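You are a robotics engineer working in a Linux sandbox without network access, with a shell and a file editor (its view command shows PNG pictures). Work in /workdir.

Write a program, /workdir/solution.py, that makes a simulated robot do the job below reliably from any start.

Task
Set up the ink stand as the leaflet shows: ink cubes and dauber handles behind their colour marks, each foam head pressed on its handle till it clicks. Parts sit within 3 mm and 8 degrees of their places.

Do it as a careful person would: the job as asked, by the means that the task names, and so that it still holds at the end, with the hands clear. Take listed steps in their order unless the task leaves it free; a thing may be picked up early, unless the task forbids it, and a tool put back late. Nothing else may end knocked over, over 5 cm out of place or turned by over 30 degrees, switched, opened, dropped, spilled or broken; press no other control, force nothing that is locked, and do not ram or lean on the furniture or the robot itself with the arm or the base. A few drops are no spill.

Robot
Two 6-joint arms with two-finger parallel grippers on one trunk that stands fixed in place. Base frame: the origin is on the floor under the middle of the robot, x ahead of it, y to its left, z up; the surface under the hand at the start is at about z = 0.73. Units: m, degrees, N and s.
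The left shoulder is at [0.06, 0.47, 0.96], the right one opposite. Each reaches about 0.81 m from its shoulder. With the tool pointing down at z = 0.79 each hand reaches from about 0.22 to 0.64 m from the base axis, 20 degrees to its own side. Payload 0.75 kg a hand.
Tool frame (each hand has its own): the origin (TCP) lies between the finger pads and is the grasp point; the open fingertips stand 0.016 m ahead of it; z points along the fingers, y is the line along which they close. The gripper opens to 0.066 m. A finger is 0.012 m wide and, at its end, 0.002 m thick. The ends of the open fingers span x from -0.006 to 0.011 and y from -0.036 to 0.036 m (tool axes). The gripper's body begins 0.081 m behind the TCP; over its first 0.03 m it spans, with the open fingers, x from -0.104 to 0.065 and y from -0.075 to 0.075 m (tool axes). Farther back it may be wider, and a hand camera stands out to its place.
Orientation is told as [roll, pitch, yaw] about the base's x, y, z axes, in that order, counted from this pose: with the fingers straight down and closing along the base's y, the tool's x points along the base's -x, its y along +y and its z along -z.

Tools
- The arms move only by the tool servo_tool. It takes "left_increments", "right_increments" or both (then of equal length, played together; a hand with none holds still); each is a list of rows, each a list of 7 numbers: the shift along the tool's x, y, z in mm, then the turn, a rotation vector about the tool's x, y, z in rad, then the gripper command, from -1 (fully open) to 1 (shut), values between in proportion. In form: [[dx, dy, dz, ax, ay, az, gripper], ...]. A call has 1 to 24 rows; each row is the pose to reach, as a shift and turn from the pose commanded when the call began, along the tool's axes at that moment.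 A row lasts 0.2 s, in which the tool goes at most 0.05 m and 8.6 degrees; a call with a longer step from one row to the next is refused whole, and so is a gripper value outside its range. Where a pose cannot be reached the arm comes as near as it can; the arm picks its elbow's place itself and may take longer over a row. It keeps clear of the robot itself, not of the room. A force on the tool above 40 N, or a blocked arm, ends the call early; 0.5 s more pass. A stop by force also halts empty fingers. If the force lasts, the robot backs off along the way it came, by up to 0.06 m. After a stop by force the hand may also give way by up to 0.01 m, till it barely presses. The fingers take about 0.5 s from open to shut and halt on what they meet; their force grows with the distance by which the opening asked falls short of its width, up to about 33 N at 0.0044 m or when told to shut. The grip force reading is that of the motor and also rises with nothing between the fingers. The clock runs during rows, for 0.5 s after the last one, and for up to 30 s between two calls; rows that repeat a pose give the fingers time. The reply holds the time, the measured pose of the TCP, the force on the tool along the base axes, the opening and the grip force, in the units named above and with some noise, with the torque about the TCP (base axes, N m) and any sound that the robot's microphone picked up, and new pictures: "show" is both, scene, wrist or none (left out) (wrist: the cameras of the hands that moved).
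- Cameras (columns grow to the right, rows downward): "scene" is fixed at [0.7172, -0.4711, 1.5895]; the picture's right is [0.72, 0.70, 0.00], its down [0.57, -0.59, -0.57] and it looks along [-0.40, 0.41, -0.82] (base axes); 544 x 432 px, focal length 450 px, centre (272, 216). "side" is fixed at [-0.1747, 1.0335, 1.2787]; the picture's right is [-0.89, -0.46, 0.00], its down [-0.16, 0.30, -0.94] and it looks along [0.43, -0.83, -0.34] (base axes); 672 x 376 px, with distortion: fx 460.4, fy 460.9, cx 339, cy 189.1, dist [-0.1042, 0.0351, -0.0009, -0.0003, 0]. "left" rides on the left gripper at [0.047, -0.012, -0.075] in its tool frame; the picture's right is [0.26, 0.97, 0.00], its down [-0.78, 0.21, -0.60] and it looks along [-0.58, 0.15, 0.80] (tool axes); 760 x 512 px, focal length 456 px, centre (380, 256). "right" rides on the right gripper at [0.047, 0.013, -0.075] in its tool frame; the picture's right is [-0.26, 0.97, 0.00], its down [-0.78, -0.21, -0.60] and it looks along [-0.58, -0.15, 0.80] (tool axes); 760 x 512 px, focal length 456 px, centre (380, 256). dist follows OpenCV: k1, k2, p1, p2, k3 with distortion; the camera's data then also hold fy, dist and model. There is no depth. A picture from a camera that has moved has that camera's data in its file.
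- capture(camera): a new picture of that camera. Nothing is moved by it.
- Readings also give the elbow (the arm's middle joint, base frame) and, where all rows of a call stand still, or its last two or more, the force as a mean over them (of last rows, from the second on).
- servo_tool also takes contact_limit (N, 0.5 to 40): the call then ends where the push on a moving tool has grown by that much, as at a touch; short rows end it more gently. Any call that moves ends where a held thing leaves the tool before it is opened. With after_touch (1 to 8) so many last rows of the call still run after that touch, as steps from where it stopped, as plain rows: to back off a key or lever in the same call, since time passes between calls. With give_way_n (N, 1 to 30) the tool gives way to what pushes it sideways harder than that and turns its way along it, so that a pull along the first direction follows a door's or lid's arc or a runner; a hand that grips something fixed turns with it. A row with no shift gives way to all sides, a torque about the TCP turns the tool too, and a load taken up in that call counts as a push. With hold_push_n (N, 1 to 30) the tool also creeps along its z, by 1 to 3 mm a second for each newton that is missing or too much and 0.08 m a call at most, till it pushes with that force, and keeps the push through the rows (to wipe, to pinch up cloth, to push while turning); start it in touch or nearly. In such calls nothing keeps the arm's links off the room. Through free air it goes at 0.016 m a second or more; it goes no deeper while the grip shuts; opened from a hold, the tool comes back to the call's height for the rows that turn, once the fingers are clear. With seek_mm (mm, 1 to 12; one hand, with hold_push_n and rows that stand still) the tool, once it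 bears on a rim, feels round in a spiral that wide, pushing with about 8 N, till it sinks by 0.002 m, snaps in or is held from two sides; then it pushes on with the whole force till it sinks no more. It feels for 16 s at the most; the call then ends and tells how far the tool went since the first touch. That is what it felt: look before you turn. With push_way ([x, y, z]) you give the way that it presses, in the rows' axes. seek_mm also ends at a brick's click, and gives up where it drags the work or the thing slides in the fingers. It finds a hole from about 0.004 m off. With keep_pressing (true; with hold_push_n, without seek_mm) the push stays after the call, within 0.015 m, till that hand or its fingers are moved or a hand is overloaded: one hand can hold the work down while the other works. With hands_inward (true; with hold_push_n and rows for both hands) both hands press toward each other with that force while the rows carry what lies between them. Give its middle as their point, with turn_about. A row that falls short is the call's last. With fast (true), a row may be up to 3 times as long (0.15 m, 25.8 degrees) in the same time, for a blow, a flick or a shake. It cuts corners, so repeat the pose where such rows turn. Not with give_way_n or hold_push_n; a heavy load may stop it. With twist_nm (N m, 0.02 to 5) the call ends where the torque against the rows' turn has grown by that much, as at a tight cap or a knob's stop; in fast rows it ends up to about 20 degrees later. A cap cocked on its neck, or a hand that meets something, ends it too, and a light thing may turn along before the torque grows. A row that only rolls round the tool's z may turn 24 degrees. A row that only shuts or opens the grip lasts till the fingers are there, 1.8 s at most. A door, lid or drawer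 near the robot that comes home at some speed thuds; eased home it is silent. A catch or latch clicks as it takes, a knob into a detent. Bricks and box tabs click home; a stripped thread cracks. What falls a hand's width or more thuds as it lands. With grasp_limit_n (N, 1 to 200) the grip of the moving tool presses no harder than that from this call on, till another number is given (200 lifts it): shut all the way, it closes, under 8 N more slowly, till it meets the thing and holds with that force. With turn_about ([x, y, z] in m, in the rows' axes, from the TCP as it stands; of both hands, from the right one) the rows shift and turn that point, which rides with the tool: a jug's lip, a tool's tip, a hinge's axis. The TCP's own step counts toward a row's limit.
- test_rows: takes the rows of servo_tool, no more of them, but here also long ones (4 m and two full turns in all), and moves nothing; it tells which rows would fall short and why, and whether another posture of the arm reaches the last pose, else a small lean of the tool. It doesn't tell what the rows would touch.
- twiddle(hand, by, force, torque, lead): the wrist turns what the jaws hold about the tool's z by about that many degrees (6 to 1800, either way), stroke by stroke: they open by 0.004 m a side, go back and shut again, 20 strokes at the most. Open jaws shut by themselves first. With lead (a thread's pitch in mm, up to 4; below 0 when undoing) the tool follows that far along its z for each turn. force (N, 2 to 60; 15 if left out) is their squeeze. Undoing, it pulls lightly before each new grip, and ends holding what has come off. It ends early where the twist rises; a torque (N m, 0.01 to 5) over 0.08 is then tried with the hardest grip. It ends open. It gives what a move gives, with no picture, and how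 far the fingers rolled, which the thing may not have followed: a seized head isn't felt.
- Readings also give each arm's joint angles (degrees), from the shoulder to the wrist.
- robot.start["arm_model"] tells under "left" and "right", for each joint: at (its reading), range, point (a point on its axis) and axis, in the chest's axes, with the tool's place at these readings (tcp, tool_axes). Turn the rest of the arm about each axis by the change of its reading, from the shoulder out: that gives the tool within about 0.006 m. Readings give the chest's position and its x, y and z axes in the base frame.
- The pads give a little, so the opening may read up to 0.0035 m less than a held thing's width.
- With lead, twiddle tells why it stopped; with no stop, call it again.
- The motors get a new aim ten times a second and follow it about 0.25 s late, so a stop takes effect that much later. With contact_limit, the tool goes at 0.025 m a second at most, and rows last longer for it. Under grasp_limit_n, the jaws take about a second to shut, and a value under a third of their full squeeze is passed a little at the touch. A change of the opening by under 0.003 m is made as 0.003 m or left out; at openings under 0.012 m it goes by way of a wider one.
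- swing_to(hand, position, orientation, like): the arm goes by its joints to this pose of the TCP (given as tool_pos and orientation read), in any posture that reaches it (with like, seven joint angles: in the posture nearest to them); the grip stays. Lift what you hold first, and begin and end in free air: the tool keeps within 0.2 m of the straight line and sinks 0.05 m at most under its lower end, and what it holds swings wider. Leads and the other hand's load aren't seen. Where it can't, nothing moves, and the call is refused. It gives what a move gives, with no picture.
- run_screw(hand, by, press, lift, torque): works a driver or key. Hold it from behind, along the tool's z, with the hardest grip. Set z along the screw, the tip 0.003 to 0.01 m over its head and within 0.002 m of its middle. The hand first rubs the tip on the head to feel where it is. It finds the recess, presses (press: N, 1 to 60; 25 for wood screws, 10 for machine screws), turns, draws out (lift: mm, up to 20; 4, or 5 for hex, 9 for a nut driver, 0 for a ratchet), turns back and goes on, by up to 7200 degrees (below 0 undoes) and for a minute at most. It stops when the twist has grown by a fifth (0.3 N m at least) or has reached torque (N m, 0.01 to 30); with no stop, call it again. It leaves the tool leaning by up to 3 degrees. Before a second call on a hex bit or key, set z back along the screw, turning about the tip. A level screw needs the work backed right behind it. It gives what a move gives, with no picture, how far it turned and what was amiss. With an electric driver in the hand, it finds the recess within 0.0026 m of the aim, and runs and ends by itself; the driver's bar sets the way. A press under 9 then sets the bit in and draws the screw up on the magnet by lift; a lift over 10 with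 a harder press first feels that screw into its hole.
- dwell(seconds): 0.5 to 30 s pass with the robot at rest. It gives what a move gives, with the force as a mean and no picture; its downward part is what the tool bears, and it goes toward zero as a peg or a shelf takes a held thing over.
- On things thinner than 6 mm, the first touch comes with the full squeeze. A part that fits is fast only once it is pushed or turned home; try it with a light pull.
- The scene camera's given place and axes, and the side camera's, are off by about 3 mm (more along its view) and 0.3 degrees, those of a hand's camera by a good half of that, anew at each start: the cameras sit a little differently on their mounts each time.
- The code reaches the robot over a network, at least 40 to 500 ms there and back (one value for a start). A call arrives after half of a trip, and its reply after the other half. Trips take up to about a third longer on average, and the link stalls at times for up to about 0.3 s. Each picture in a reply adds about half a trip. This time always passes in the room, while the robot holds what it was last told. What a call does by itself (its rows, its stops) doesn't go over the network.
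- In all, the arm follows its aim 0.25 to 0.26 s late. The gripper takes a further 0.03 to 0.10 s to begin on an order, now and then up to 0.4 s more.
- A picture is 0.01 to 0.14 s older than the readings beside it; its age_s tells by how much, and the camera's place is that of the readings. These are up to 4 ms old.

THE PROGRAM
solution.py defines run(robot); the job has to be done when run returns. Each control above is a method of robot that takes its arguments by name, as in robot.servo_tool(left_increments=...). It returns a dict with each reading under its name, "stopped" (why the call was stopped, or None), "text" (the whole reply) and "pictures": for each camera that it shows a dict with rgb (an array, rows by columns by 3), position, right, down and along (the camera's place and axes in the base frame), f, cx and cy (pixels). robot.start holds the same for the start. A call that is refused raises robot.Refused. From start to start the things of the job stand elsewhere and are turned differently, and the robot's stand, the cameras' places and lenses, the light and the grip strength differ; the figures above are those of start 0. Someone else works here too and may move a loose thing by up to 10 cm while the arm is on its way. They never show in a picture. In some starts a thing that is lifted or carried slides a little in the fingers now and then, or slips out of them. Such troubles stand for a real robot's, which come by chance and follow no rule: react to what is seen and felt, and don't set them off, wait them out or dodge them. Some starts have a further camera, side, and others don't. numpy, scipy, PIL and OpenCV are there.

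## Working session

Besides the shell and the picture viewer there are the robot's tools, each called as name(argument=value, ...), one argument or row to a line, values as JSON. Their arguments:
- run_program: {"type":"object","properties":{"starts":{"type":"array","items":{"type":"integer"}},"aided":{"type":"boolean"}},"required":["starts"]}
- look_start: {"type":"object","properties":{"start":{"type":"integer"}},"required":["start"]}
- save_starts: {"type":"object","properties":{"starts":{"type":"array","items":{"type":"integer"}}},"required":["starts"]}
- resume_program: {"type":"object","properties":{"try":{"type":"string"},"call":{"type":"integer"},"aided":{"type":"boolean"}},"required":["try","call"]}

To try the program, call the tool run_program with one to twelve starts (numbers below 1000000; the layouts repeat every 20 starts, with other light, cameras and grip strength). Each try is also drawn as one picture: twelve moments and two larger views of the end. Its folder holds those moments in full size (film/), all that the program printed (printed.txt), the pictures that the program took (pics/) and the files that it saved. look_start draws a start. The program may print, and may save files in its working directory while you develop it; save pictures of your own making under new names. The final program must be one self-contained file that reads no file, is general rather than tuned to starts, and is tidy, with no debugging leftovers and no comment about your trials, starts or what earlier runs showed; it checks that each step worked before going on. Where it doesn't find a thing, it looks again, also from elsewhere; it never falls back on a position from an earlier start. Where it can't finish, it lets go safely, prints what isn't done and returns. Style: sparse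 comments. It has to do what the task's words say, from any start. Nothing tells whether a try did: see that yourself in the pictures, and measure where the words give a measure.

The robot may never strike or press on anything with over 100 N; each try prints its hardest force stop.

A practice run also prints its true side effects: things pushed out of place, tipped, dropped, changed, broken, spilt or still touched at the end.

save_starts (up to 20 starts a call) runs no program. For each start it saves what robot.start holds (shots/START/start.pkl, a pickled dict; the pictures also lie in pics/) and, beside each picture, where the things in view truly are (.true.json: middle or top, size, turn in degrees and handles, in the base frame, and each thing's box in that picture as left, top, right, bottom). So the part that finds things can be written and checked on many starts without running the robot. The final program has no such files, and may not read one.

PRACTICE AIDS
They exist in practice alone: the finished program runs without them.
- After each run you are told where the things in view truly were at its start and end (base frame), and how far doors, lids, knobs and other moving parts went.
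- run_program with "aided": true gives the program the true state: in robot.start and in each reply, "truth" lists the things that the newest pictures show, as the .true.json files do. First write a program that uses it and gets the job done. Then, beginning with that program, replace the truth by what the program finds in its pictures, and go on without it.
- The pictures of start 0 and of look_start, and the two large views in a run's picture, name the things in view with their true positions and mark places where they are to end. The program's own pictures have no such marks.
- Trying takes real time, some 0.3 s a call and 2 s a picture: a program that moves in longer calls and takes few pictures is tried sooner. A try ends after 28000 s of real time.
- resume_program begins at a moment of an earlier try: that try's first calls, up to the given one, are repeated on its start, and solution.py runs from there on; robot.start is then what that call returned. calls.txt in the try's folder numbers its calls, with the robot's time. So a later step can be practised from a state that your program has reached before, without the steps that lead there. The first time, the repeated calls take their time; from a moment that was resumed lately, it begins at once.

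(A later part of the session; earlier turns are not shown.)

```bash
cd /workdir && grep -B8 -A8 'TROUBLE the base' runs/021_start35/trace.txt | cut -c1-130;  grep -B16 -A8 'TROUBLE the orange' runs/021_start39/trace.txt | grep -v settle | cut -c1-130
```

```text
 395  709   settle [0.3 0.2 0.1] [0.1 0.  0. ]
 396  710   lower [0. 0.] [-0.3 -0.3  3.2] [-15. -14.   2.]
 397  712   lower [0. 0.] [1.  0.8 0.2] [6. 6. 7.]
 398  714   base 0.7 [ 6.8  0.8 -0.3] [0.1 0.  0. ] True
 398  714 load green cube 0.81 106 [ 0.2  0.1 -0.2] [-0.2  0.4 -0.1] [ 3.6  0.2 10.8]
 398  714 in? [7.  1.7 0.6] [ 0.5 -0.1  0.1] False
 400  717   base 0.22 [ 1.2 -0.8 -2.3] [ 0.1 -0.1  0.2] True
 400  717 load green cube 0.83 125 [-0.2 -0.1  0.2] [ 0.2 -0.3  0.1] [ 3.4  0.2 11. ]
 400  717 TROUBLE the base is not where it was
 401  719   way right hand height 107.6 room 20.0
 403  723   base 0.59 [-1.   0.5 -0.5] [ 0.1 -0.1 -0. ] True
 403  723   way right hand height 210.0 room 20.0
 405  726   base 0.81 [-0.2  0.1 -0.3] [0.  0.  0.1] True
 405  727   way right hand height 96.7 room 20.0
 407  731   base 0.75 [ 0.1 -0.1 -0.1] [0.  0.2 0. ] True
 407  731 load green cube 0.81 125 [ 0.1  0.  -0.1] [0.  0.1 0.1] [ 3.5  0.2 11. ]
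 408  732   settle [-0.3  0.2  0.7] [-0.  -0.   0.3]
 238  462   lower [-0.6  1. ] [ 0.6 -0.9  4.8] [ 2. -2. -3.]
 239  465   lower [-1.8  0.7] [ 0.1 -1.1  4.6] [ 22. -21.   2.]
 240  469   lower [1.2 0.3] [ 2.  -3.5  4.8] [ 16. -16.   8.]
 241  474   lower [-2.5  3.7] [-1.8  2.   5.2] [-7.  7. -2.]
 242  479   lower [ 0.8 -3.9] [ 2.9 -2.6  5.4] [-19.  19.   2.]
 243  484   lower [0.3 2.8] [ 0.5 -1.2  4.8] [ 6. -6. -1.]
 244  487   press 6 [-1.6 -0.1  3.1] [-14.  14.   4.] False
 245  490   press 10 [-0.8 -1.   3. ] [-14.  12.   9.] False
 246  494   press 14 [-0.6 -2.7  2.8] [-12.  12.  14.] False
 248  500   base 0.86 [-1.7 -1.8 -0. ] [ 0.  -0.  -0.3] True
 248  500 load orange head 0.81 47 [ 0.1  0.  -0.1] [ 0.1  0.6 -0. ] [ 2.9 -0.2 13.4]
 248  500 in? [-1.1 -1.7  2.5] [-0.2  0.6  0.6] False
 251  504   base 0.86 [1.7 2.  0.2] [-0.   0.   0.4] False
 251  504 seated orange head 0.74 88 [ 1.3 -0.1 -1. ] [ 0.4  0.2 -0. ] (49, 0.74)
 251  505   way left hand height 133.5 room 21.3
 253  507 seated orange head 0.7 78 [-1.  -2.8 -0.1] [0.4 0.1 0. ] (48, 0.72)
 253  507 TROUBLE the orange head is not seen in its place
 255  509   way left hand height 184.5 room 20.0
 257  511   base 0.86 [-1.7 -2.1 -0.2] [ 0.1 -0.1 -0.2] True
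 257  511   way left hand height 205.6 room 20.0
 259  514   base 0.85 [-0.3 -0.3 -0. ] [-0.1 -0.  -0.1] True
 259  514 seated orange head 0.81 181 [0.1 0.9 2.1] [ 0.2 -0.1  0. ] (52, 0.92)
 259  514 checkpoint 259
 259  514 PLAN yellow head left hand 3.14 tilt 26.0 [-2.8  0.  21.7] 50.8 to [526.1   3.1  84. ]
 260  516   way left hand height 82.1 room 20.0
```

```bash
cd /workdir && ls && wc -l src/* && cat build.sh && cat src/a_core.py
```

```text
build.sh
dev
pics
runs
shots
solution.py
src
start0
v
  325 src/a_core.py
  254 src/b_things.py
  162 src/c_find.py
  190 src/d_hand.py
  244 src/e_plan.py
  148 src/f_scene.py
  503 src/g_job.py
 1826 total
#!/bin/bash
# ./build.sh [final | runs/NNN_startS/stateK.pkl]
cd /workdir; rm -f dev/RESUME
if [ "$1" = final ]; then cat src/*.py | grep -v '#D$' > solution.py
else cat src/*.py dev/overlay.py > solution.py; [ -n "$1" ] && echo $1 > dev/RESUME; fi
python -c "compile(open('solution.py').read(),'s','exec')"
import collections
import contextlib
import copy
import functools
import itertools
import re
from dataclasses import dataclass

import cv2
import numpy as np
from numpy.linalg import inv, norm
from scipy import ndimage
from scipy.optimize import linear_sum_assignment
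from scipy.spatial.transform import Rotation

DEG, MM = np.pi / 180, 0.001
EX, EY, EZ = np.eye(3)
DOWN = np.diag([-1.0, 1.0, -1.0])
JOINTS = [0, 1, 3, 4, 5, 6]
GRID = 0.02
MAT_Z = 0.739
OPPONENT = np.array([[0.33, 0.34, 0.33], [1.2, -1.2, 0], [0.6, 0.6, -1.2]], 'f4')


# ---------------------------------------------------------------- geometry

def rot(w):
    return cv2.Rodrigues(np.asarray(w, float))[0]


def log(R):
    return Rotation.from_matrix(R).as_rotvec()


def unit(v):
    return v / np.maximum(norm(v, axis=-1, keepdims=True), 1e-12)


def pose(p=(0, 0, 0), R=np.eye(3)):
    T = np.eye(4)
    T[:3, :3], T[:3, 3] = R, p
    return T


def flat_pose(x, y, z=0.0, yaw=0.0):
    return pose((x, y, z), rot(EZ * yaw))


def apply(T, P):
    return np.asarray(P) @ T[:3, :3].T + T[:3, 3]


def shifted(T, d):
    return pose(T[:3, 3] + d, T[:3, :3])


def nudged(T, x):
    return pose(T[:3, 3] + x[:3], rot(x[3:]) @ T[:3, :3])


def diff(A, B):
    return np.r_[A[:3, 3] - B[:3, 3], log(A[:3, :3] @ B[:3, :3].T)]


def yaw_of(T):
    return np.arctan2(T[1, 0], T[0, 0])


def wrap(a, period=2 * np.pi):
    return (a + period / 2) % period - period / 2


def angle(a, b):
    return np.arccos(np.clip(unit(a) @ unit(b), -1, 1))


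def turn_onto(a, b):
    return rot(unit(np.cross(a, b) + 1e-10 * EX) * angle(a, b))


def robust(e, scale):
    return 1 / (1 + (e / scale) ** 2) ** 2


class Chain:
    def __init__(self, start, side):
        model = start['arm_model'][side]
        chest = np.array([0, 0, start['chest position'][2]])
        self.at = np.radians(model['at'])[JOINTS]
        self.limits = np.radians(model['range'])[JOINTS]
        self.points = np.array(model['point'])[JOINTS] + chest
        self.axes = unit(np.array(model['axis'])[JOINTS])
        axes = Rotation.from_matrix(np.array(model['tool_axes']).T).as_matrix()
        self.tool = pose(np.array(model['tcp']) + chest, axes)
        self.shoulder = self.points[1]
        self.hand_length = norm(self.tool[:3, 3] - self.points[4])

    def frames(self, q):
        R, t, axes, points = np.eye(3), np.zeros(3), np.empty((6, 3)), np.empty((6, 3))
        for i in range(6):
            axes[i], points[i] = R @ self.axes[i], R @ self.points[i] + t
            R = R @ rot(self.axes[i] * (q[i] - self.at[i]))
            t = points[i] - R @ self.points[i]
        return pose(t, R) @ self.tool, axes, points

    def fk(self, q):
        return self.frames(q)[0]

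    def jacobian(self, q):
        T, axes, points = self.frames(q)
        return T, np.vstack([np.cross(axes, T[:3, 3] - points).T, axes.T])

    def ik(self, T, q):
        q = np.array(q, float)
        for _ in range(50):
            now, J = self.jacobian(q)
            e = diff(T, now)
            if np.abs(e).max() < 2e-6:
                return q
            step = np.linalg.solve(J.T @ J + 1e-6 * np.eye(6), J.T @ e)
            q += step * min(1, 0.35 / np.abs(step).max())
        return None


# ---------------------------------------------------------------- pictures

def camera_pose(pic):
    axes = np.array([pic['right'], pic['down'], pic['along']]).T
    return pose(pic['position'], Rotation.from_matrix(axes).as_matrix())


class View:
    """A picture with the pose T of its camera in the mat's frame (z = 0 on the mat)."""

    def __init__(self, pic, T):
        self.rgb, self.T = np.ascontiguousarray(pic['rgb']), T
        self.f, self.centre = pic['f'], np.array([pic['cx'], pic['cy']]) - 0.5
        self.image = cv2.GaussianBlur(self.rgb.astype('f4') @ OPPONENT.T, (0, 0), 0.8)
        self.hidden, self.chroma = np.zeros(self.rgb.shape[:2], bool), None

    @property
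    def eye(self):
        return self.T[:3, 3]

    def at(self, T):
        other = copy.copy(self)
        other.T = T
        return other

    def local_rays(self, uv):
        return np.c_[(np.atleast_2d(uv) - self.centre) / self.f, np.ones(len(np.atleast_2d(uv)))]

    def project(self, P):
        C = (np.asarray(P) - self.eye) @ self.T[:3, :3]
        return C[..., :2] / np.maximum(C[..., 2:], 1e-3) * self.f + self.centre

    def on_plane(self, uv, z):
        d = self.local_rays(uv) @ self.T[:3, :3].T
        return self.eye + d * (z - self.eye[2]) / np.minimum(d[:, 2:], -1e-3)

    def sample(self, uv, image=None):
        image = self.image if image is None else image
        uv = np.asarray(uv, 'f4')
        flat = uv.reshape(-1, 1, 2) if uv.ndim < 3 else uv
        out = cv2.remap(image, flat, None, cv2.INTER_LINEAR, borderMode=cv2.BORDER_REPLICATE)
        return out.reshape(uv.shape[:-1] + image.shape[2:])

    def sees(self, uv, margin=4):
        h, w = self.hidden.shape
        u, v = uv[..., 0], uv[..., 1]
        inside = (u > margin) & (u < w - 1 - margin) & (v > margin) & (v < h - 1 - margin)
        return inside & ~self.hidden[np.clip(v + 0.5, 0, h - 1).astype(int),
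                                     np.clip(u + 0.5, 0, w - 1).astype(int)]


def grid_ridges(view):
    """Points and normals of the thin bright lines on the grey mat."""
    G = cv2.GaussianBlur(np.log(view.rgb.astype('f4').mean(2) + 10), (0, 0), 1.2)
    gx, gy = (cv2.Sobel(G, cv2.CV_32F, *o) / 8 for o in ((1, 0), (0, 1)))
    xx, xy, yy = (cv2.Sobel(G, cv2.CV_32F, *o) / 4 for o in ((2, 0), (1, 1), (0, 2)))
    low = (xx + yy) / 2 - np.hypot((xx - yy) / 2, xy)
    w = np.maximum(-low, 0) * (xx + yy < 0)
    th = np.arctan2(cv2.GaussianBlur(-2 * xy * w, (0, 0), 2.5),
                    cv2.GaussianBlur((yy - xx) * w, (0, 0), 2.5)) / 2
    nx, ny = np.cos(th), np.sin(th)
    bend = xx * nx * nx + 2 * xy * nx * ny + yy * ny * ny
    t = -(gx * nx + gy * ny) / np.minimum(bend, -1e-6)
    r, g, b = cv2.split(cv2.medianBlur(view.rgb, 7).astype('f4'))
    grey = (r < 1.3 * b) & (r > 0.62 * b) & (np.abs(2 * g / (r + b + 1) - 1) < 0.12) & (g > 35) & (g < 225)
    ok = cv2.erode((grey & ~view.hidden).astype('u1'), np.ones((5, 5), 'u1'), borderValue=0) > 0
    ok &= (bend < -0.005) & (bend < 0.8 * low) & (np.abs(t * nx) < 0.55) & (np.abs(t * ny) < 0.55)
    v, u = np.nonzero(ok)
    n = np.c_[nx[ok], ny[ok]]
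    uv = np.c_[u, v] + t[ok][:, None] * n
    if len(uv) == 0:
        return uv, n
    keep = np.linspace(0, len(uv) - 1, min(len(uv), 30000)).astype(int)
    uv, n = uv[keep], n[keep]
    before, at, after = (view.sample(uv + k * n, G) for k in (-4, 0, 4))
    lo, hi = at - np.maximum(before, after), at - np.minimum(before, after)
    keep = (lo > 0.018) & (lo > 0.4 * hi)
    return uv[keep], n[keep]


def line_planes(view, uv, n):
    return unit(np.cross(view.local_rays(uv), np.c_[-n[:, 1], n[:, 0], np.zeros(len(n))]))


def refine_on_grid(view, uv, n, T, prior, info, scales):
    """Camera pose that puts the ridge points on grid lines: (pose, information, share, count)."""
    rays, planes = view.local_rays(uv), line_planes(view, uv, n)
    M = planes @ T[:3, :3].T
    across = (np.abs(M[:, 1]) >= np.abs(M[:, 0])).astype(int)
    keep = (np.abs(M[:, :2]).min(1) < 0.09) & ((rays @ T[2, :3]) < -0.3)
    rays, across = rays[keep], across[keep]
    if len(rays) < 60:
        return None
    i, E = np.arange(len(rays)), np.eye(3)[across]
    for scale in scales:
        d = rays @ T[:3, :3].T
        s = (d[:, :2] / -d[:, 2:])[i, across]
        slope = (E + s[:, None] * EZ) / -d[:, 2:]
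        pixel = T[2, 3] * norm((slope @ T[:3, :3])[:, :2], axis=1) / view.f
        e = wrap(T[:2, 3][across] + T[2, 3] * s, GRID) / pixel
        J = np.c_[E + s[:, None] * EZ, T[2, 3] * np.cross(d, slope)] / pixel[:, None]
        Jw = J * robust(e, scale)[:, None] * 0.5
        T = nudged(T, np.linalg.solve(Jw.T @ J + info, info @ diff(prior, T) - Jw.T @ e))
    return T, Jw.T @ J, np.mean(np.abs(e) < 1), np.sum(np.abs(e) < 1)


def search_grid(view, uv, n, T):
    """Lock onto the grid from a pose that may be off by several degrees."""
    if len(uv) < 400:
        return None
    planes, R = line_planes(view, uv, n), T[:3, :3]
    line = np.cross(planes @ R.T, EZ)
    R = rot(-EZ * np.angle(np.exp(4j * np.arctan2(line[:, 1], line[:, 0])).sum()) / 4) @ R
    for scale in (0.15, 0.1, 0.07, 0.05, 0.035, 0.035, 0.025, 0.025):
        M = planes @ R.T
        E = np.eye(3)[(np.abs(M[:, 1]) < np.abs(M[:, 0])).astype(int)]
        e, J = (M * E).sum(1), np.cross(M, E)
        Jw = J * robust(e, scale)[:, None]
        R = rot(-np.linalg.solve(Jw.T @ J + 0.1 * np.eye(3), Jw.T @ e)) @ R
    keep = np.nonzero((np.abs(e) < 0.08) & (view.local_rays(uv) @ R[2] < -0.3))[0]
    if len(keep) < 300:
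        return None
    keep = keep[np.linspace(0, len(keep) - 1, 700).astype(int)]
    rays, across = view.local_rays(uv[keep]), E[keep, 0].astype(int)
    heights = T[2, 3] + np.arange(-0.024, 0.025, 0.002)
    best = (0, None)
    for a in np.arange(-3, 3.1, 0.5) * DEG:
        for b in np.arange(-3, 3.1, 0.5) * DEG:
            Q = rot((a, b, 0)) @ R
            d = rays @ Q.T
            s = (d[:, :2] / -d[:, 2:])[np.arange(len(d)), across]
            sums = np.exp(2j * np.pi / GRID * heights[:, None] * s) @ np.eye(2)[across]
            k = np.abs(sums).sum(1).argmax()
            if np.abs(sums[k]).sum() > best[0]:
                xy = T[:2, 3] + wrap(-np.angle(sums[k]) / (2 * np.pi) * GRID - T[:2, 3], GRID)
                best = np.abs(sums[k]).sum(), pose((*xy, heights[k]), Q)
    return refine_on_grid(view, uv, n, best[1], best[1], np.eye(6), (3, 2, 1.5, 1, 0.7, 0.5, 0.5))


class Calibration:
    """True tool and camera poses in the mat's frame from the joint readings.

    x: joint offsets (6), shift and turn of the arm's foot (6), of the camera's mount (6)."""
    PRIOR = np.r_[np.array([0.01, 0.7, 0.7, 4, 2.5, 4]) * DEG, 0.05, 0.05, 0.008, 0.3 * DEG, 0.3 * DEG,
                  10 * DEG, [0.002] * 3, [0.2 * DEG] * 3]
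    PLAY = np.diag(np.r_[[0.0007] * 3, [0.17 * DEG] * 3] ** 2)

    def __init__(self, chain, mount):
        self.chain, self.nominal_mount = chain, mount
        self.x, self.P = np.zeros(18), np.diag(self.PRIOR ** 2)
        self.count = 0

    def foot(self, x=None):
        x = self.x if x is None else x
        return pose(x[6:9] + self.chain.shoulder - EZ * MAT_Z, rot(x[9:12])) @ pose(-self.chain.shoulder)

    def mount(self, x=None):
        return nudged(self.nominal_mount, (self.x if x is None else x)[12:])

    def tool(self, q, x=None):
        x = self.x if x is None else x
        return self.foot(x) @ self.chain.fk(q + x[:6])

    def joints(self, T, near):
        q = self.chain.ik(inv(self.foot()) @ T, near + self.x[:6])
        return None if q is None else q - self.x[:6]

    def camera(self, q, x=None):
        x = self.x if x is None else x
        T = self.tool(q, x) @ self.mount(x)
        return T, np.array([diff(self.tool(q, y) @ self.mount(y), T) for y in x + 1e-5 * np.eye(18)]).T / 1e-5

    def learn(self, q, seen, info):
        x, noise = self.x, self.PLAY + inv(info + np.eye(6))
        for _ in range(3 if self.count < 6 else 1):
            T, H = self.camera(q, x)
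            K = self.P @ H.T @ inv(H @ self.P @ H.T + noise)
            x = self.x + K @ (diff(seen, T) + H @ (x - self.x))
        self.x, self.P = x, self.P - K @ H @ self.P
        self.count += 1

    def locate(self, view, q, learn=True):
        """Set the view's pose and its uncertainty from the readings and the mat's grid."""
        T, H = self.camera(q)
        spread = H @ self.P @ H.T + self.PLAY
        info = inv(spread)
        view.T, view.info, view.locked = T, info, False
        uv, n = grid_ridges(view)
        fit = None
        if self.count >= 2 and len(uv):
            fit = refine_on_grid(view, uv, n, T, T, info, (8, 6, 4, 3, 2, 1.5, 1, 0.7, 0.5, 0.5))
        if (fit is None or fit[2] < 0.8) and self.count < 8:
            fit = search_grid(view, uv, n, T)
        if fit is None or fit[2] < 0.7 or fit[3] < 150:
            return
        options = [shifted(fit[0], (i * GRID, j * GRID, 0)) for i in (-1, 0, 1) for j in (-1, 0, 1)]
        misfits = [diff(o, T) @ info @ diff(o, T) for o in options]
        if min(misfits) < 150:
            view.T, view.info, view.locked = options[np.argmin(misfits)], info + fit[1], True
            if learn and fit[3] > 600 and min(misfits) < 60:
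                self.learn(q, view.T, fit[1])
```

```bash
cd /workdir && cat src/g_job.py
```

```text
# ---------------------------------------------------------------- the job

class Job:
    def __init__(self, robot):
        self.hands = [Hand(robot, side) for side in ('left', 'right')]
        self.scene, self.area = Scene(), None
        self.hand = self.load = self.held = None  # the hand at work, what it holds, and that in its tool frame
        self.pressed, self.tries = set(), collections.Counter()

    # ---- moving and looking

    def park(self, hand):
        goal = pose((0.3, hand.sign * 0.44, 0.27), tool_axes(-hand.sign * 10 * DEG, 0))
        hand.follow(plan_way(hand, self.scene, goal))

    def use(self, hand):
        for other in self.hands:
            if other is not hand and self.hand in (None, other):
                self.park(other)
        self.hand = hand

    def travel(self, goal):
        self.carry()
        self.hand.follow(plan_way(self.hand, self.scene, goal, self.load), 0.025 if self.load else 0.04)

    def carry(self):
        if self.load:
            self.load.T = self.hand.tool @ self.held

    def look(self):
        view = self.hand.look()
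        self.carry()
        view.sound = self.scene.base is None or self.scene.sight_base(view)
        self.hand.trust(view)
        self.carry()
        return view

    def explore(self, hands, cells, views, steepest=1.0):
        """One more picture of the cells, from where the views so far show them least."""
        def covered(view):
            slope = unit(view.eye - cells)[:, 2]
            return view.sees(view.project(cells), 25) * np.clip(4 * slope - 2.4, 0, 1) * (slope <= steepest)

        need, options = np.prod([np.ones(len(cells))] + [1 - 0.7 * covered(view) for view in views], 0), []
        for hand in hands:
            mount = hand.cal.mount()
            for x, y, heading, tilt in itertools.product(np.arange(0.28, 0.53, 0.06), np.arange(-0.06, 0.45, 0.06),
                                                         (-75, -40, -5, 30), (-18, 3, 20)):
                T = pose((x, hand.sign * y, 0.21), tool_axes(hand.sign * heading * DEG, tilt * DEG))
                if hand.stretch(T) < REACH - 0.012:
                    view = hand.view.at(T @ mount)
                    fresh = np.clip(min([norm(view.eye - v.eye) for v in views] + [1]) / 0.08, 0.01, 1)
                    options.append((covered(view) @ need * fresh * (1.5 if hand is self.hand else 1), hand, T))
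        hand, T = next((hand, T) for _, hand, T in sorted(options, key=lambda o: -o[0]) if hand.joints(T) is not None)
        self.use(hand)
        self.travel(T)
        view = self.look()
        if self.load:
            view.hidden |= silhouette(view, [self.load.corners], 25)
        return view

    def survey(self):
        """Calibrate both arms on the mat, give them one frame by way of the base, and find everything."""
        views, bases = [], []
        for hand in self.hands:
            side = sorted((-0.05 - hand.sign * 0.06, -0.05 + hand.sign * 0.4))
            cells, own, base = lattice((0.26, 0.64), side, (0.02, 0.02), step=0.02), [], None
            while base is None:
                if len(own) == 16:
                    raise Trouble('the base was not found')
                own.append(self.explore([hand], cells, own))
                if len(own) >= 6 and hand.cal.count >= 4:
                    for view in own:
                        hand.cal.locate(view, view.q, learn=False)
                    base = find_base([view for view in own if view.locked])
            bases.append(base)
            shift = np.round((bases[0].T - base.T)[:3, 3] / GRID) * GRID
            hand.cal.x[6:9] += shift
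            hand.slack = np.eye(4)
            views += [view.at(shifted(view.T, shift)) for view in own if view.locked]
        fit(bases[0], views, [])
        self.scene.things.append(bases[0])
        x, y, _ = self.scene.home = bases[0].T[:3, 3]
        self.area = np.array([(max(x - 0.27, 0.2), x + 0.17), (y - 0.5, y + 0.5)])
        self.scene.find(views, self.area)
        self.hunt(self.area, views, 12)
        corners = np.vstack([thing.corners[:, :2] for thing in self.scene.things])
        self.scene.bounds = corners.min(0), corners.max(0)
        trace('survey', ' '.join(f'{t}:{t.T[0, 3] * 1e3:.0f},{t.T[1, 3] * 1e3:.0f}' for t in self.scene.things))  #D

    def wanted(self):
        return [key for key in self.scene.missing() if self.tries[key] < TRIES]

    def hunt(self, area, views, most):
        """Take further pictures of the area till nothing is missing."""
        for k in range(most):
            if not self.wanted():
                return
            trace('missing', [(s.name, c) for s, c in self.scene.missing()])  #D
            unnamed = [t.middle for t in self.scene.things if t.colour is None and t.shape not in (BASE, RAIL)]
            cells = (np.array(unnamed), views, 0.9) if unnamed and k % 3 < 2 else (self.cells(area), views)
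            views.append(self.explore(self.free_hands(), *cells))
            self.scene.find(views, area)
            show(views[-1], self.scene.things)  #D

    def cells(self, area):
        return lattice(*area, (0.02, 0.02), step=0.02)

    def free_hands(self):
        return [self.hand] if self.load else self.hands

    def around(self, points, span):
        low, high = np.min(points, 0)[:2] - span, np.max(points, 0)[:2] + span
        return np.clip(np.c_[low, high], self.area[:, :1], self.area[:, 1:])

    def review(self):
        """Bring the scene up to date about the spots where something went wrong."""
        scene, views = self.scene, []
        for _ in range(2):
            views.append(self.explore(self.free_hands(), self.cells(self.around(scene.clues, 0.08)), views))
        if not all(view.sound for view in views):
            self.refind_base(views)
        for view in views:
            scene.revise(view, [self.load])
        area = self.around(scene.clues, 0.135)
        scene.find(views, area)
        show(views[-1], scene.things)  #D
        self.hunt(area, views, 4)
        self.hunt(self.area, views, 10)
        scene.clues.clear()
        for key in self.wanted():
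            self.tries[key] += TRIES // 2

    def refind_base(self, views):
        for _ in range(6):
            views.append(self.explore(self.free_hands(), self.cells(self.around(self.scene.base.corners, 0.03)), views))
            riders = [Thing(t.shape, inv(self.scene.base.T) @ t.T) for t in self.scene.things if t.seated]
            base = find_base([view for view in views if view.locked], riders)
            if base is not None:
                trace('base found again', mm(diff(base.T, self.scene.base.T)[:3]), deg(diff(base.T, self.scene.base.T)[5]))  #D
                return self.scene.move_base(base.T)
        raise Trouble('the base was not found')

    # ---- handling

    def holding(self, thing):
        return abs(self.hand.width - HOLDS[thing.shape].width * MM + 0.001) < 0.004

    def pick(self, thing, plan):
        hand, scene = plan.hand, self.scene
        trace('PLAN', thing, hand, round(plan.cost, 2), 'tilt', deg(np.arcsin(plan.grasp[0, 2])), mm(plan.grasp[:3, 3]), mm(plan.width), 'to', mm(plan.end[:3, 3]))  #D
        self.use(hand)
        hand.set_width(plan.width)
        twin, before = inv(thing.T) @ plan.start, plan.start @ plan.grasp @ pose(-EZ * APPROACH)
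        self.travel(before)
        view = self.look()
        if thing.shape is not BASE:
            self.sight_target(thing, view)
        if scene.revise(view, [thing]) or norm(diff(thing.T @ twin, plan.start) * (1, 1, 1, 0.05, 0.05, 0.05)) > 0.006:
            raise Trouble('something has been moved')
        thing.T = thing.T @ twin
        tool = thing.T @ plan.grasp
        hand.settle(tool @ pose(-EZ * 0.018), 0.0025, tries=3)
        hand.settle(shifted(tool, EZ * 0.003), 0.0015, tries=2)
        hand.settle(tool, 0.0009, tries=3)
        hand.set_width(0)
        trace('shut', hand.width, hand.reply[hand.side + '_grip_force'])  #D
        if not self.holding(thing):
            scene.clues.append(thing.middle)
            raise Trouble(f'the {thing} is not in the fingers')
        held = inv(hand.tool) @ thing.T
        self.load, self.held = thing, shifted(held, -EY * apply(held, plan.grasp[:3, 3])[1])

    def sight_target(self, thing, view):
        others, best = self.scene.without(thing).things, (0, None)
        loose = stiffness((3, 3, 0), (0, 0, 6 if thing.shape.period else 0))
        for span in (0.002, 0.014):
            seen = copy.copy(thing)
            search(seen, [view], others, square(span, 0.001), width=2)
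            quality, count = fit(seen, [view], others, loose)
            best = max(best, (quality, seen.T), key=lambda b: b[0])
            trace('target', thing, round(quality, 2), count, mm(diff(seen.T, thing.T)[:3]), view.locked)  #D
            if quality > 0.58:
                break
        show(view, self.scene.things)  #D
        if best[0] < 0.45:
            self.scene.forget(thing)
            raise Trouble(f'the {thing} is not where it was')
        thing.T = best[1]

    def sight_load(self, view):
        """Measure how the load sits in the fingers; it may have slid or turned between them."""
        thing, tool, best = self.load, self.hand.tool, (0, None)
        others, axes = self.scene.without(thing).things, tool[:3, :3]
        for reach, doubt in ((0.001, 0), (0.003, 0.02), (0.002, 0.07)):
            seen = copy.copy(thing)
            if doubt > 0.05:
                turns = np.arange(-24, 25, 3) * DEG if thing.shape is not RAIL else np.arange(-12, 13, 1) * DEG
                search(seen, [view], others, square(0.016, 0.00125)[:, [0, 2, 1]] @ axes.T, turns, 3, axes[:, 1])
            loose = stiffness((1.5, 0.6, 1.5), (0.8, 1.5, 0.8 + 1.2 * bool(thing.shape.period)), axes, (tool - seen.T)[:3, 3])
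            quality, count = fit(seen, [view], others, loose, reach)
            best = max(best, (quality * min(count / 25, 1) - doubt, seen.T), key=lambda b: b[0])
            trace('load', thing, round(quality, 2), count, mm(diff(seen.T, thing.T)[:3] @ axes), deg(diff(seen.T, thing.T)[3:] @ axes), mm(apply(inv(tool) @ seen.T, MM * np.array(HOLDS[thing.shape].point))))  #D
            if best[0] > 0.74:
                break
        if best[0] < 0.35 or not self.holding(thing):
            show(view, self.scene.things)  #D
            raise Trouble(f'the {thing} has slipped')
        thing.T, self.held = best[1], inv(tool) @ best[1]

    def sight_place(self, view):
        """Where the load has to go, by the part that takes it."""
        scene, thing = self.scene, self.load
        taker, goal = scene.taker(thing), scene.place_of(thing)
        if not view.sound:
            raise Trouble('the base is not where it was')
        if taker is scene.base:
            return goal
        home = nearest_twin(taker.shape, scene.place_of(taker), taker.T)
        seen = Thing(taker.shape, shifted(home, 0.5 * (taker.T - home)[:3, 3]))
        quality, count = fit(seen, [view], scene.without(taker).things, stiffness((0.6, 0.6, 0), (0, 0, 0.2 * (taker.shape is RAIL))), 0.002)
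        trace('taker', taker, round(quality, 2), count, mm(diff(seen.T, home)[:3]), deg(diff(seen.T, home)[5]))  #D
        if count > 25 and quality < 0.25:
            raise Trouble(f'the {taker} is not where it was')
        return seen.T @ inv(home) @ goal

    def over(self, goal, height):
        """The tool pose that has the load this high over the goal, leant a little at the end of the reach."""
        T = shifted(goal, EZ * height)
        lean = np.r_[0, 0, 0, unit(np.cross(EZ, self.hand.shoulder - T[:3, 3])) * 0.25 * DEG]
        for _ in range(10):
            if self.hand.stretch(T @ inv(self.held)) > REACH - 0.003:
                T = nudged(T, lean)
        return T @ inv(self.held)

    def suiting(self, goals):
        goal = plan_put(self.hand, self.scene, self.load, inv(self.held), goals)
        if goal is None:
            raise Trouble(f'the {self.load} cannot be put there as it is held')
        return goal

    def insert(self, goal):
        """Put the load into its place."""
        hand, thing = self.hand, self.load
        rim = HOLDS[thing.shape].entry * MM
        self.travel(self.over(goal, rim + 0.013))
        for _ in range(5):
            before, view = self.held, self.look()
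            self.sight_load(view)
            goal = nearest_twin(thing.shape, self.sight_place(view), goal)
            show(view, self.scene.things)  #D
            if norm(diff(self.held, before) * (1, 1, 1, 0.07, 0.07, 0.07)) > 0.004:
                goal = self.suiting([goal])
                self.travel(self.over(goal, rim + 0.013))
                continue
            tips = apply(self.held, MM * np.outer(PINS if thing.shape is RAIL else [0], EX))
            hand.settle(self.over(goal, rim + 0.006), 0.0014, tips)
            hand.settle(self.over(goal, rim + 0.002), 0.0008, tips)
            hand.clicked = False
            with contextlib.suppress(Stopped):
                self.lower(goal, rim)
                if thing.shape is HEAD:
                    self.push(self.over(goal, 0.002), (6, 10, 14))
            view = self.look()
            self.sight_load(view)
            off = diff(thing.T, goal)
            trace('in?', mm(off[:3]), deg(off[3:]), hand.clicked)  #D
            show(view, self.scene.things)  #D
            if thing.shape is HEAD and hand.clicked:
                self.pressed.add(thing.colour)
                return
            if off[2] < {HEAD: 0.0042, CUBE: 0.0035}.get(thing.shape, 0.005) and norm(off[:2]) < 0.0025:
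                return
            hand.lift(rim + 0.011 - off[2])
        raise Trouble(f'the {thing} does not go in')

    def lower(self, goal, rim):
        """Sink the load; where it bears on the rim, slide it about the middle till it drops in."""
        shape, height, aside, stalls = self.load.shape, rim + 0.002, np.zeros(3), 0
        while height > (0.0038 if shape is HEAD else 0.0015) and stalls < (9 if height > 0.004 else 2):
            step = (0.003 if height > rim - 0.003 else 0.011) + 0.0004 * stalls
            target = self.over(shifted(goal, aside), max(min(height, rim) - step, -0.002))
            self.hand.move(target, shake=SHAKE * (shape is not RAIL))
            self.carry()
            off = (self.load.T - goal)[:3, 3]
            trace('  lower', mm(aside[:2]), mm(off), np.round(self.hand.reply[self.hand.side + '_ft_force']))  #D
            if off[2] > height - 0.001:
                stalls += 1
                aside = rot(EZ * 2.4 * stalls) @ EX * 0.0003 * stalls - np.clip(off, -0.002, 0.002) * (1, 1, 0)
            elif off[2] < rim - 0.002:
                aside = np.zeros(3)
            height = min(height, off[2])

    def push(self, T, forces):
        """Press down at T harder and harder, till it clicks or the hand slides off."""
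        hand = self.hand
        for force in forces:
            heard = hand.clicked
            hand.press(T, force)
            off = (hand.tool - T)[:3, 3]
            trace('  press', force, mm(off), np.round(hand.reply[hand.side + '_ft_force']), hand.clicked)  #D
            if heard or norm(off[:2]) > 0.005 or off[2] < -0.006:
                break
        hand.press(hand.tool, 0)

    def release(self):
        """Let go, draw back and look."""
        thing, hand = self.load, self.hand
        self.carry()
        self.load = None
        hand.set_width(hand.width + HOLDS[thing.shape].gaps[1] * MM)
        hand.lift(thing.corners[:, 2].max() + 0.03 - hand.tool[2, 3])
        return self.look()

    def put_down(self, spot):
        """Stand the load on the mat."""
        hand, thing = self.hand, self.load
        self.travel(self.over(spot, 0.012))
        self.sight_load(self.look())
        hand.settle(self.over(spot, 0.005), 0.002, self.held[None, :3, 3], 2)
        for height in (0, -0.001, -0.003):
            hand.move(self.over(spot, height), shake=0)
            self.carry()
            if thing.T[2, 3] < 0.0012:
                break
        self.held = inv(hand.tool) @ flat_pose(*thing.T[:2, 3], 0, yaw_of(thing.T))
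        self.sight_target(thing, self.release())

    def drag(self):
        """Draw the base a little nearer where its places are hard to reach."""
        plan, base = plan_drag(self.hands, self.scene), self.scene.base
        if plan is not None:
            self.pick(base, plan)
            self.load = None
            aim = shifted(self.hand.tool, (plan.end - base.T)[:3, 3])
            for _ in range(3):
                self.hand.move(aim, 0.005, 0)
                moved = self.hand.tool @ self.held
                aim = shifted(aim, np.clip(0.7 * (plan.end - moved)[:3, 3], -0.005, 0.005) * (1, 1, 0))
                trace('  dragging', mm(diff(moved, plan.end)[:3]), np.round(self.hand.reply[self.hand.side + '_ft_force']))  #D
            self.hand.press(self.hand.tool, 0)
            self.scene.move_base(flat_pose(*moved[:2, 3], 0, yaw_of(moved)))
            trace('dragged', mm(diff(moved, plan.end)[:3]), deg(diff(moved, plan.end)[3:]))  #D
            self.hand.set_width(plan.width)
            self.hand.lift(0.06)
            view = self.look()
            show(view, self.scene.things)  #D
            if not view.sound:
                raise Trouble('the base is not where it should be')

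    def press_head(self, head):
        """Press a head that sits on its peg home with the shut fingertips."""
        options = []
        for hand, tilt, T in itertools.product(self.hands, TILTS, twins(HEAD, head.T)):
            grasp = pose(EZ * 0.024, tool_axes(0, tilt * DEG)) @ pose(-MM * np.array([3 + np.clip(0.6 * tilt, -5, 5), 0, 16]))
            poses = [T @ grasp, shifted(T @ grasp, EZ * 0.02)]
            cost = (tilt / 20) ** 2 + (hand is not self.hand) + norm(diff(poses[0], hand.tool)[3:]) ** 2 / 6
            options.append((cost + pose_cost(hand, self.scene.without(head), head, poses, 0.0), hand, inv(head.T) @ poses[0]))
        cost, hand, grasp = min(options, key=lambda o: o[0])
        if cost == np.inf:
            raise Trouble(f'the {head} cannot be pressed')
        self.use(hand)
        self.travel(shifted(head.T @ grasp, EZ * 0.018))
        self.check_seated(head, self.look())
        T = shifted(head.T @ grasp, EZ * head.proud)
        hand.set_width(0)
        hand.settle(shifted(T, EZ * 0.004), 0.0012)
        hand.clicked = False
        with contextlib.suppress(Stopped):
            self.push(T, (6, 12, 17, 22, 26, 30, 34))
        hand.lift(0.022)
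        hand.set_width(0.04)
        self.check_seated(head, self.look())
        if hand.clicked or head.proud < 0.0008:
            self.pressed.add(head.colour)

    def check_seated(self, thing, view):
        seated = self.scene.sight_seated(thing, [view])
        show(view, self.scene.things)  #D
        if not seated:
            self.scene.forget(thing)
            raise Trouble(f'the {thing} is not seen in its place')

    def install(self, thing):
        """Put the thing in its place, or else where the next move can."""
        scene, goal = self.scene, self.scene.place_of(thing)
        if not thing.seated:
            plan, relay = plan_move(self.hands, scene, thing, thing.T, goal), None
            if plan is None or plan.cost > 6:
                relay = plan_relay(self.hands, scene, thing, goal, plan.cost - 2 if plan else np.inf)
            if not (plan or relay):
                self.tries[thing.shape, thing.colour] += 2
                return print(f'no way to take the {thing} to its place')
            self.pick(thing, relay or plan)
            if relay:
                return self.put_down(relay.end)
            self.insert(plan.end)
            self.check_seated(thing, self.release())
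        if thing.shape is HEAD and thing.colour not in self.pressed:
            self.press_head(thing)

    def recover(self):
        """Get the hand free and the scene up to date."""
        hand, scene = self.hand, self.scene
        scene.clues.append(hand.tool[:3, 3])
        if self.load and not self.holding(self.load):
            self.carry()
            scene.forget(self.load)
            self.load = None
        if not self.load:
            hand.set_width(max(hand.width + 0.006, 0.034))
        hand.lift(0.05)
        self.review()
        if self.load:
            self.set_aside()

    def set_aside(self):
        here = self.hand.tool
        self.put_down(self.suiting(sorted(free_spots(self.scene, self.load), key=lambda T: norm((T - here)[:2, 3]))[:40]))

    def attempt(self, step, *args):
        try:
            return step(*args)
        except Trouble as trouble:
            print(trouble)
            trace('TROUBLE', trouble)  #D
        for _ in range(3):
            try:
                return self.recover()
            except Trouble as trouble:
                print(trouble)
                trace('TROUBLE', trouble)  #D
        raise Trouble('the hand could not be freed')

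    # ---- the order of work

    def done(self, key):
        thing = self.scene.get(*key)
        return thing is not None and thing.seated and (thing.shape is not HEAD or thing.colour in self.pressed)

    def next_step(self):
        for stage in STAGES:
            keys = [key for key in stage if not self.done(key) and self.tries[key] < TRIES
                    and self.scene.ready(Thing(key[0], None, key[1]))]
            if keys:
                return min(keys, key=lambda key: self.tries[key])
        return None

    def inspect(self):
        """Look the whole stand over, and take up again whatever is not in its place."""
        scene, views = self.scene, []
        parts = [thing for thing in scene.things if thing.seated]
        while parts and len(views) < 8:
            views.append(self.explore(self.hands, np.array([thing.middle for thing in parts]), views, 0.93))
            show(views[-1], scene.things)  #D
            if len(views) > 2:
                parts = [thing for thing in parts if not scene.sight_seated(thing, views)]
        for thing in parts:
            scene.forget(thing)
            self.tries[thing.shape, thing.colour] += 1
        if scene.clues:
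            raise Trouble('not everything is seen in its place')

    def work(self):
        if self.scene.base is None:
            self.survey()
        for _ in range(3):
            while key := self.next_step():
                checkpoint(self)  #D
                if key[0] in (RAIL, HANDLE) and not any(self.tries[other] for other in STAGES[key[0] is HANDLE]):
                    self.attempt(self.drag)
                self.tries[key] += 1
                thing = self.scene.get(*key)
                self.attempt(self.install, thing) if thing else self.attempt(self.recover)
            self.attempt(self.inspect)
            if not self.next_step():
                break

    def finish(self):
        for step in (self.set_aside, self.release):
            if self.load:
                with contextlib.suppress(Trouble):
                    step()
        for hand in self.hands:
            with contextlib.suppress(Trouble):
                self.park(hand)
        undone = [str(Thing(shape, None, colour)) for shape, colour in itertools.chain(*STAGES) if not self.done((shape, colour))]
        print('Not done: ' + ', '.join(undone) if undone else 'The ink stand is set up.')


TRIES = 8


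def run(robot):
    job = Job(robot)
    job = resumed(job, robot)  #D
    try:
        job.work()
    except Trouble as trouble:
        print('Giving up:', trouble)
    job.finish()
```

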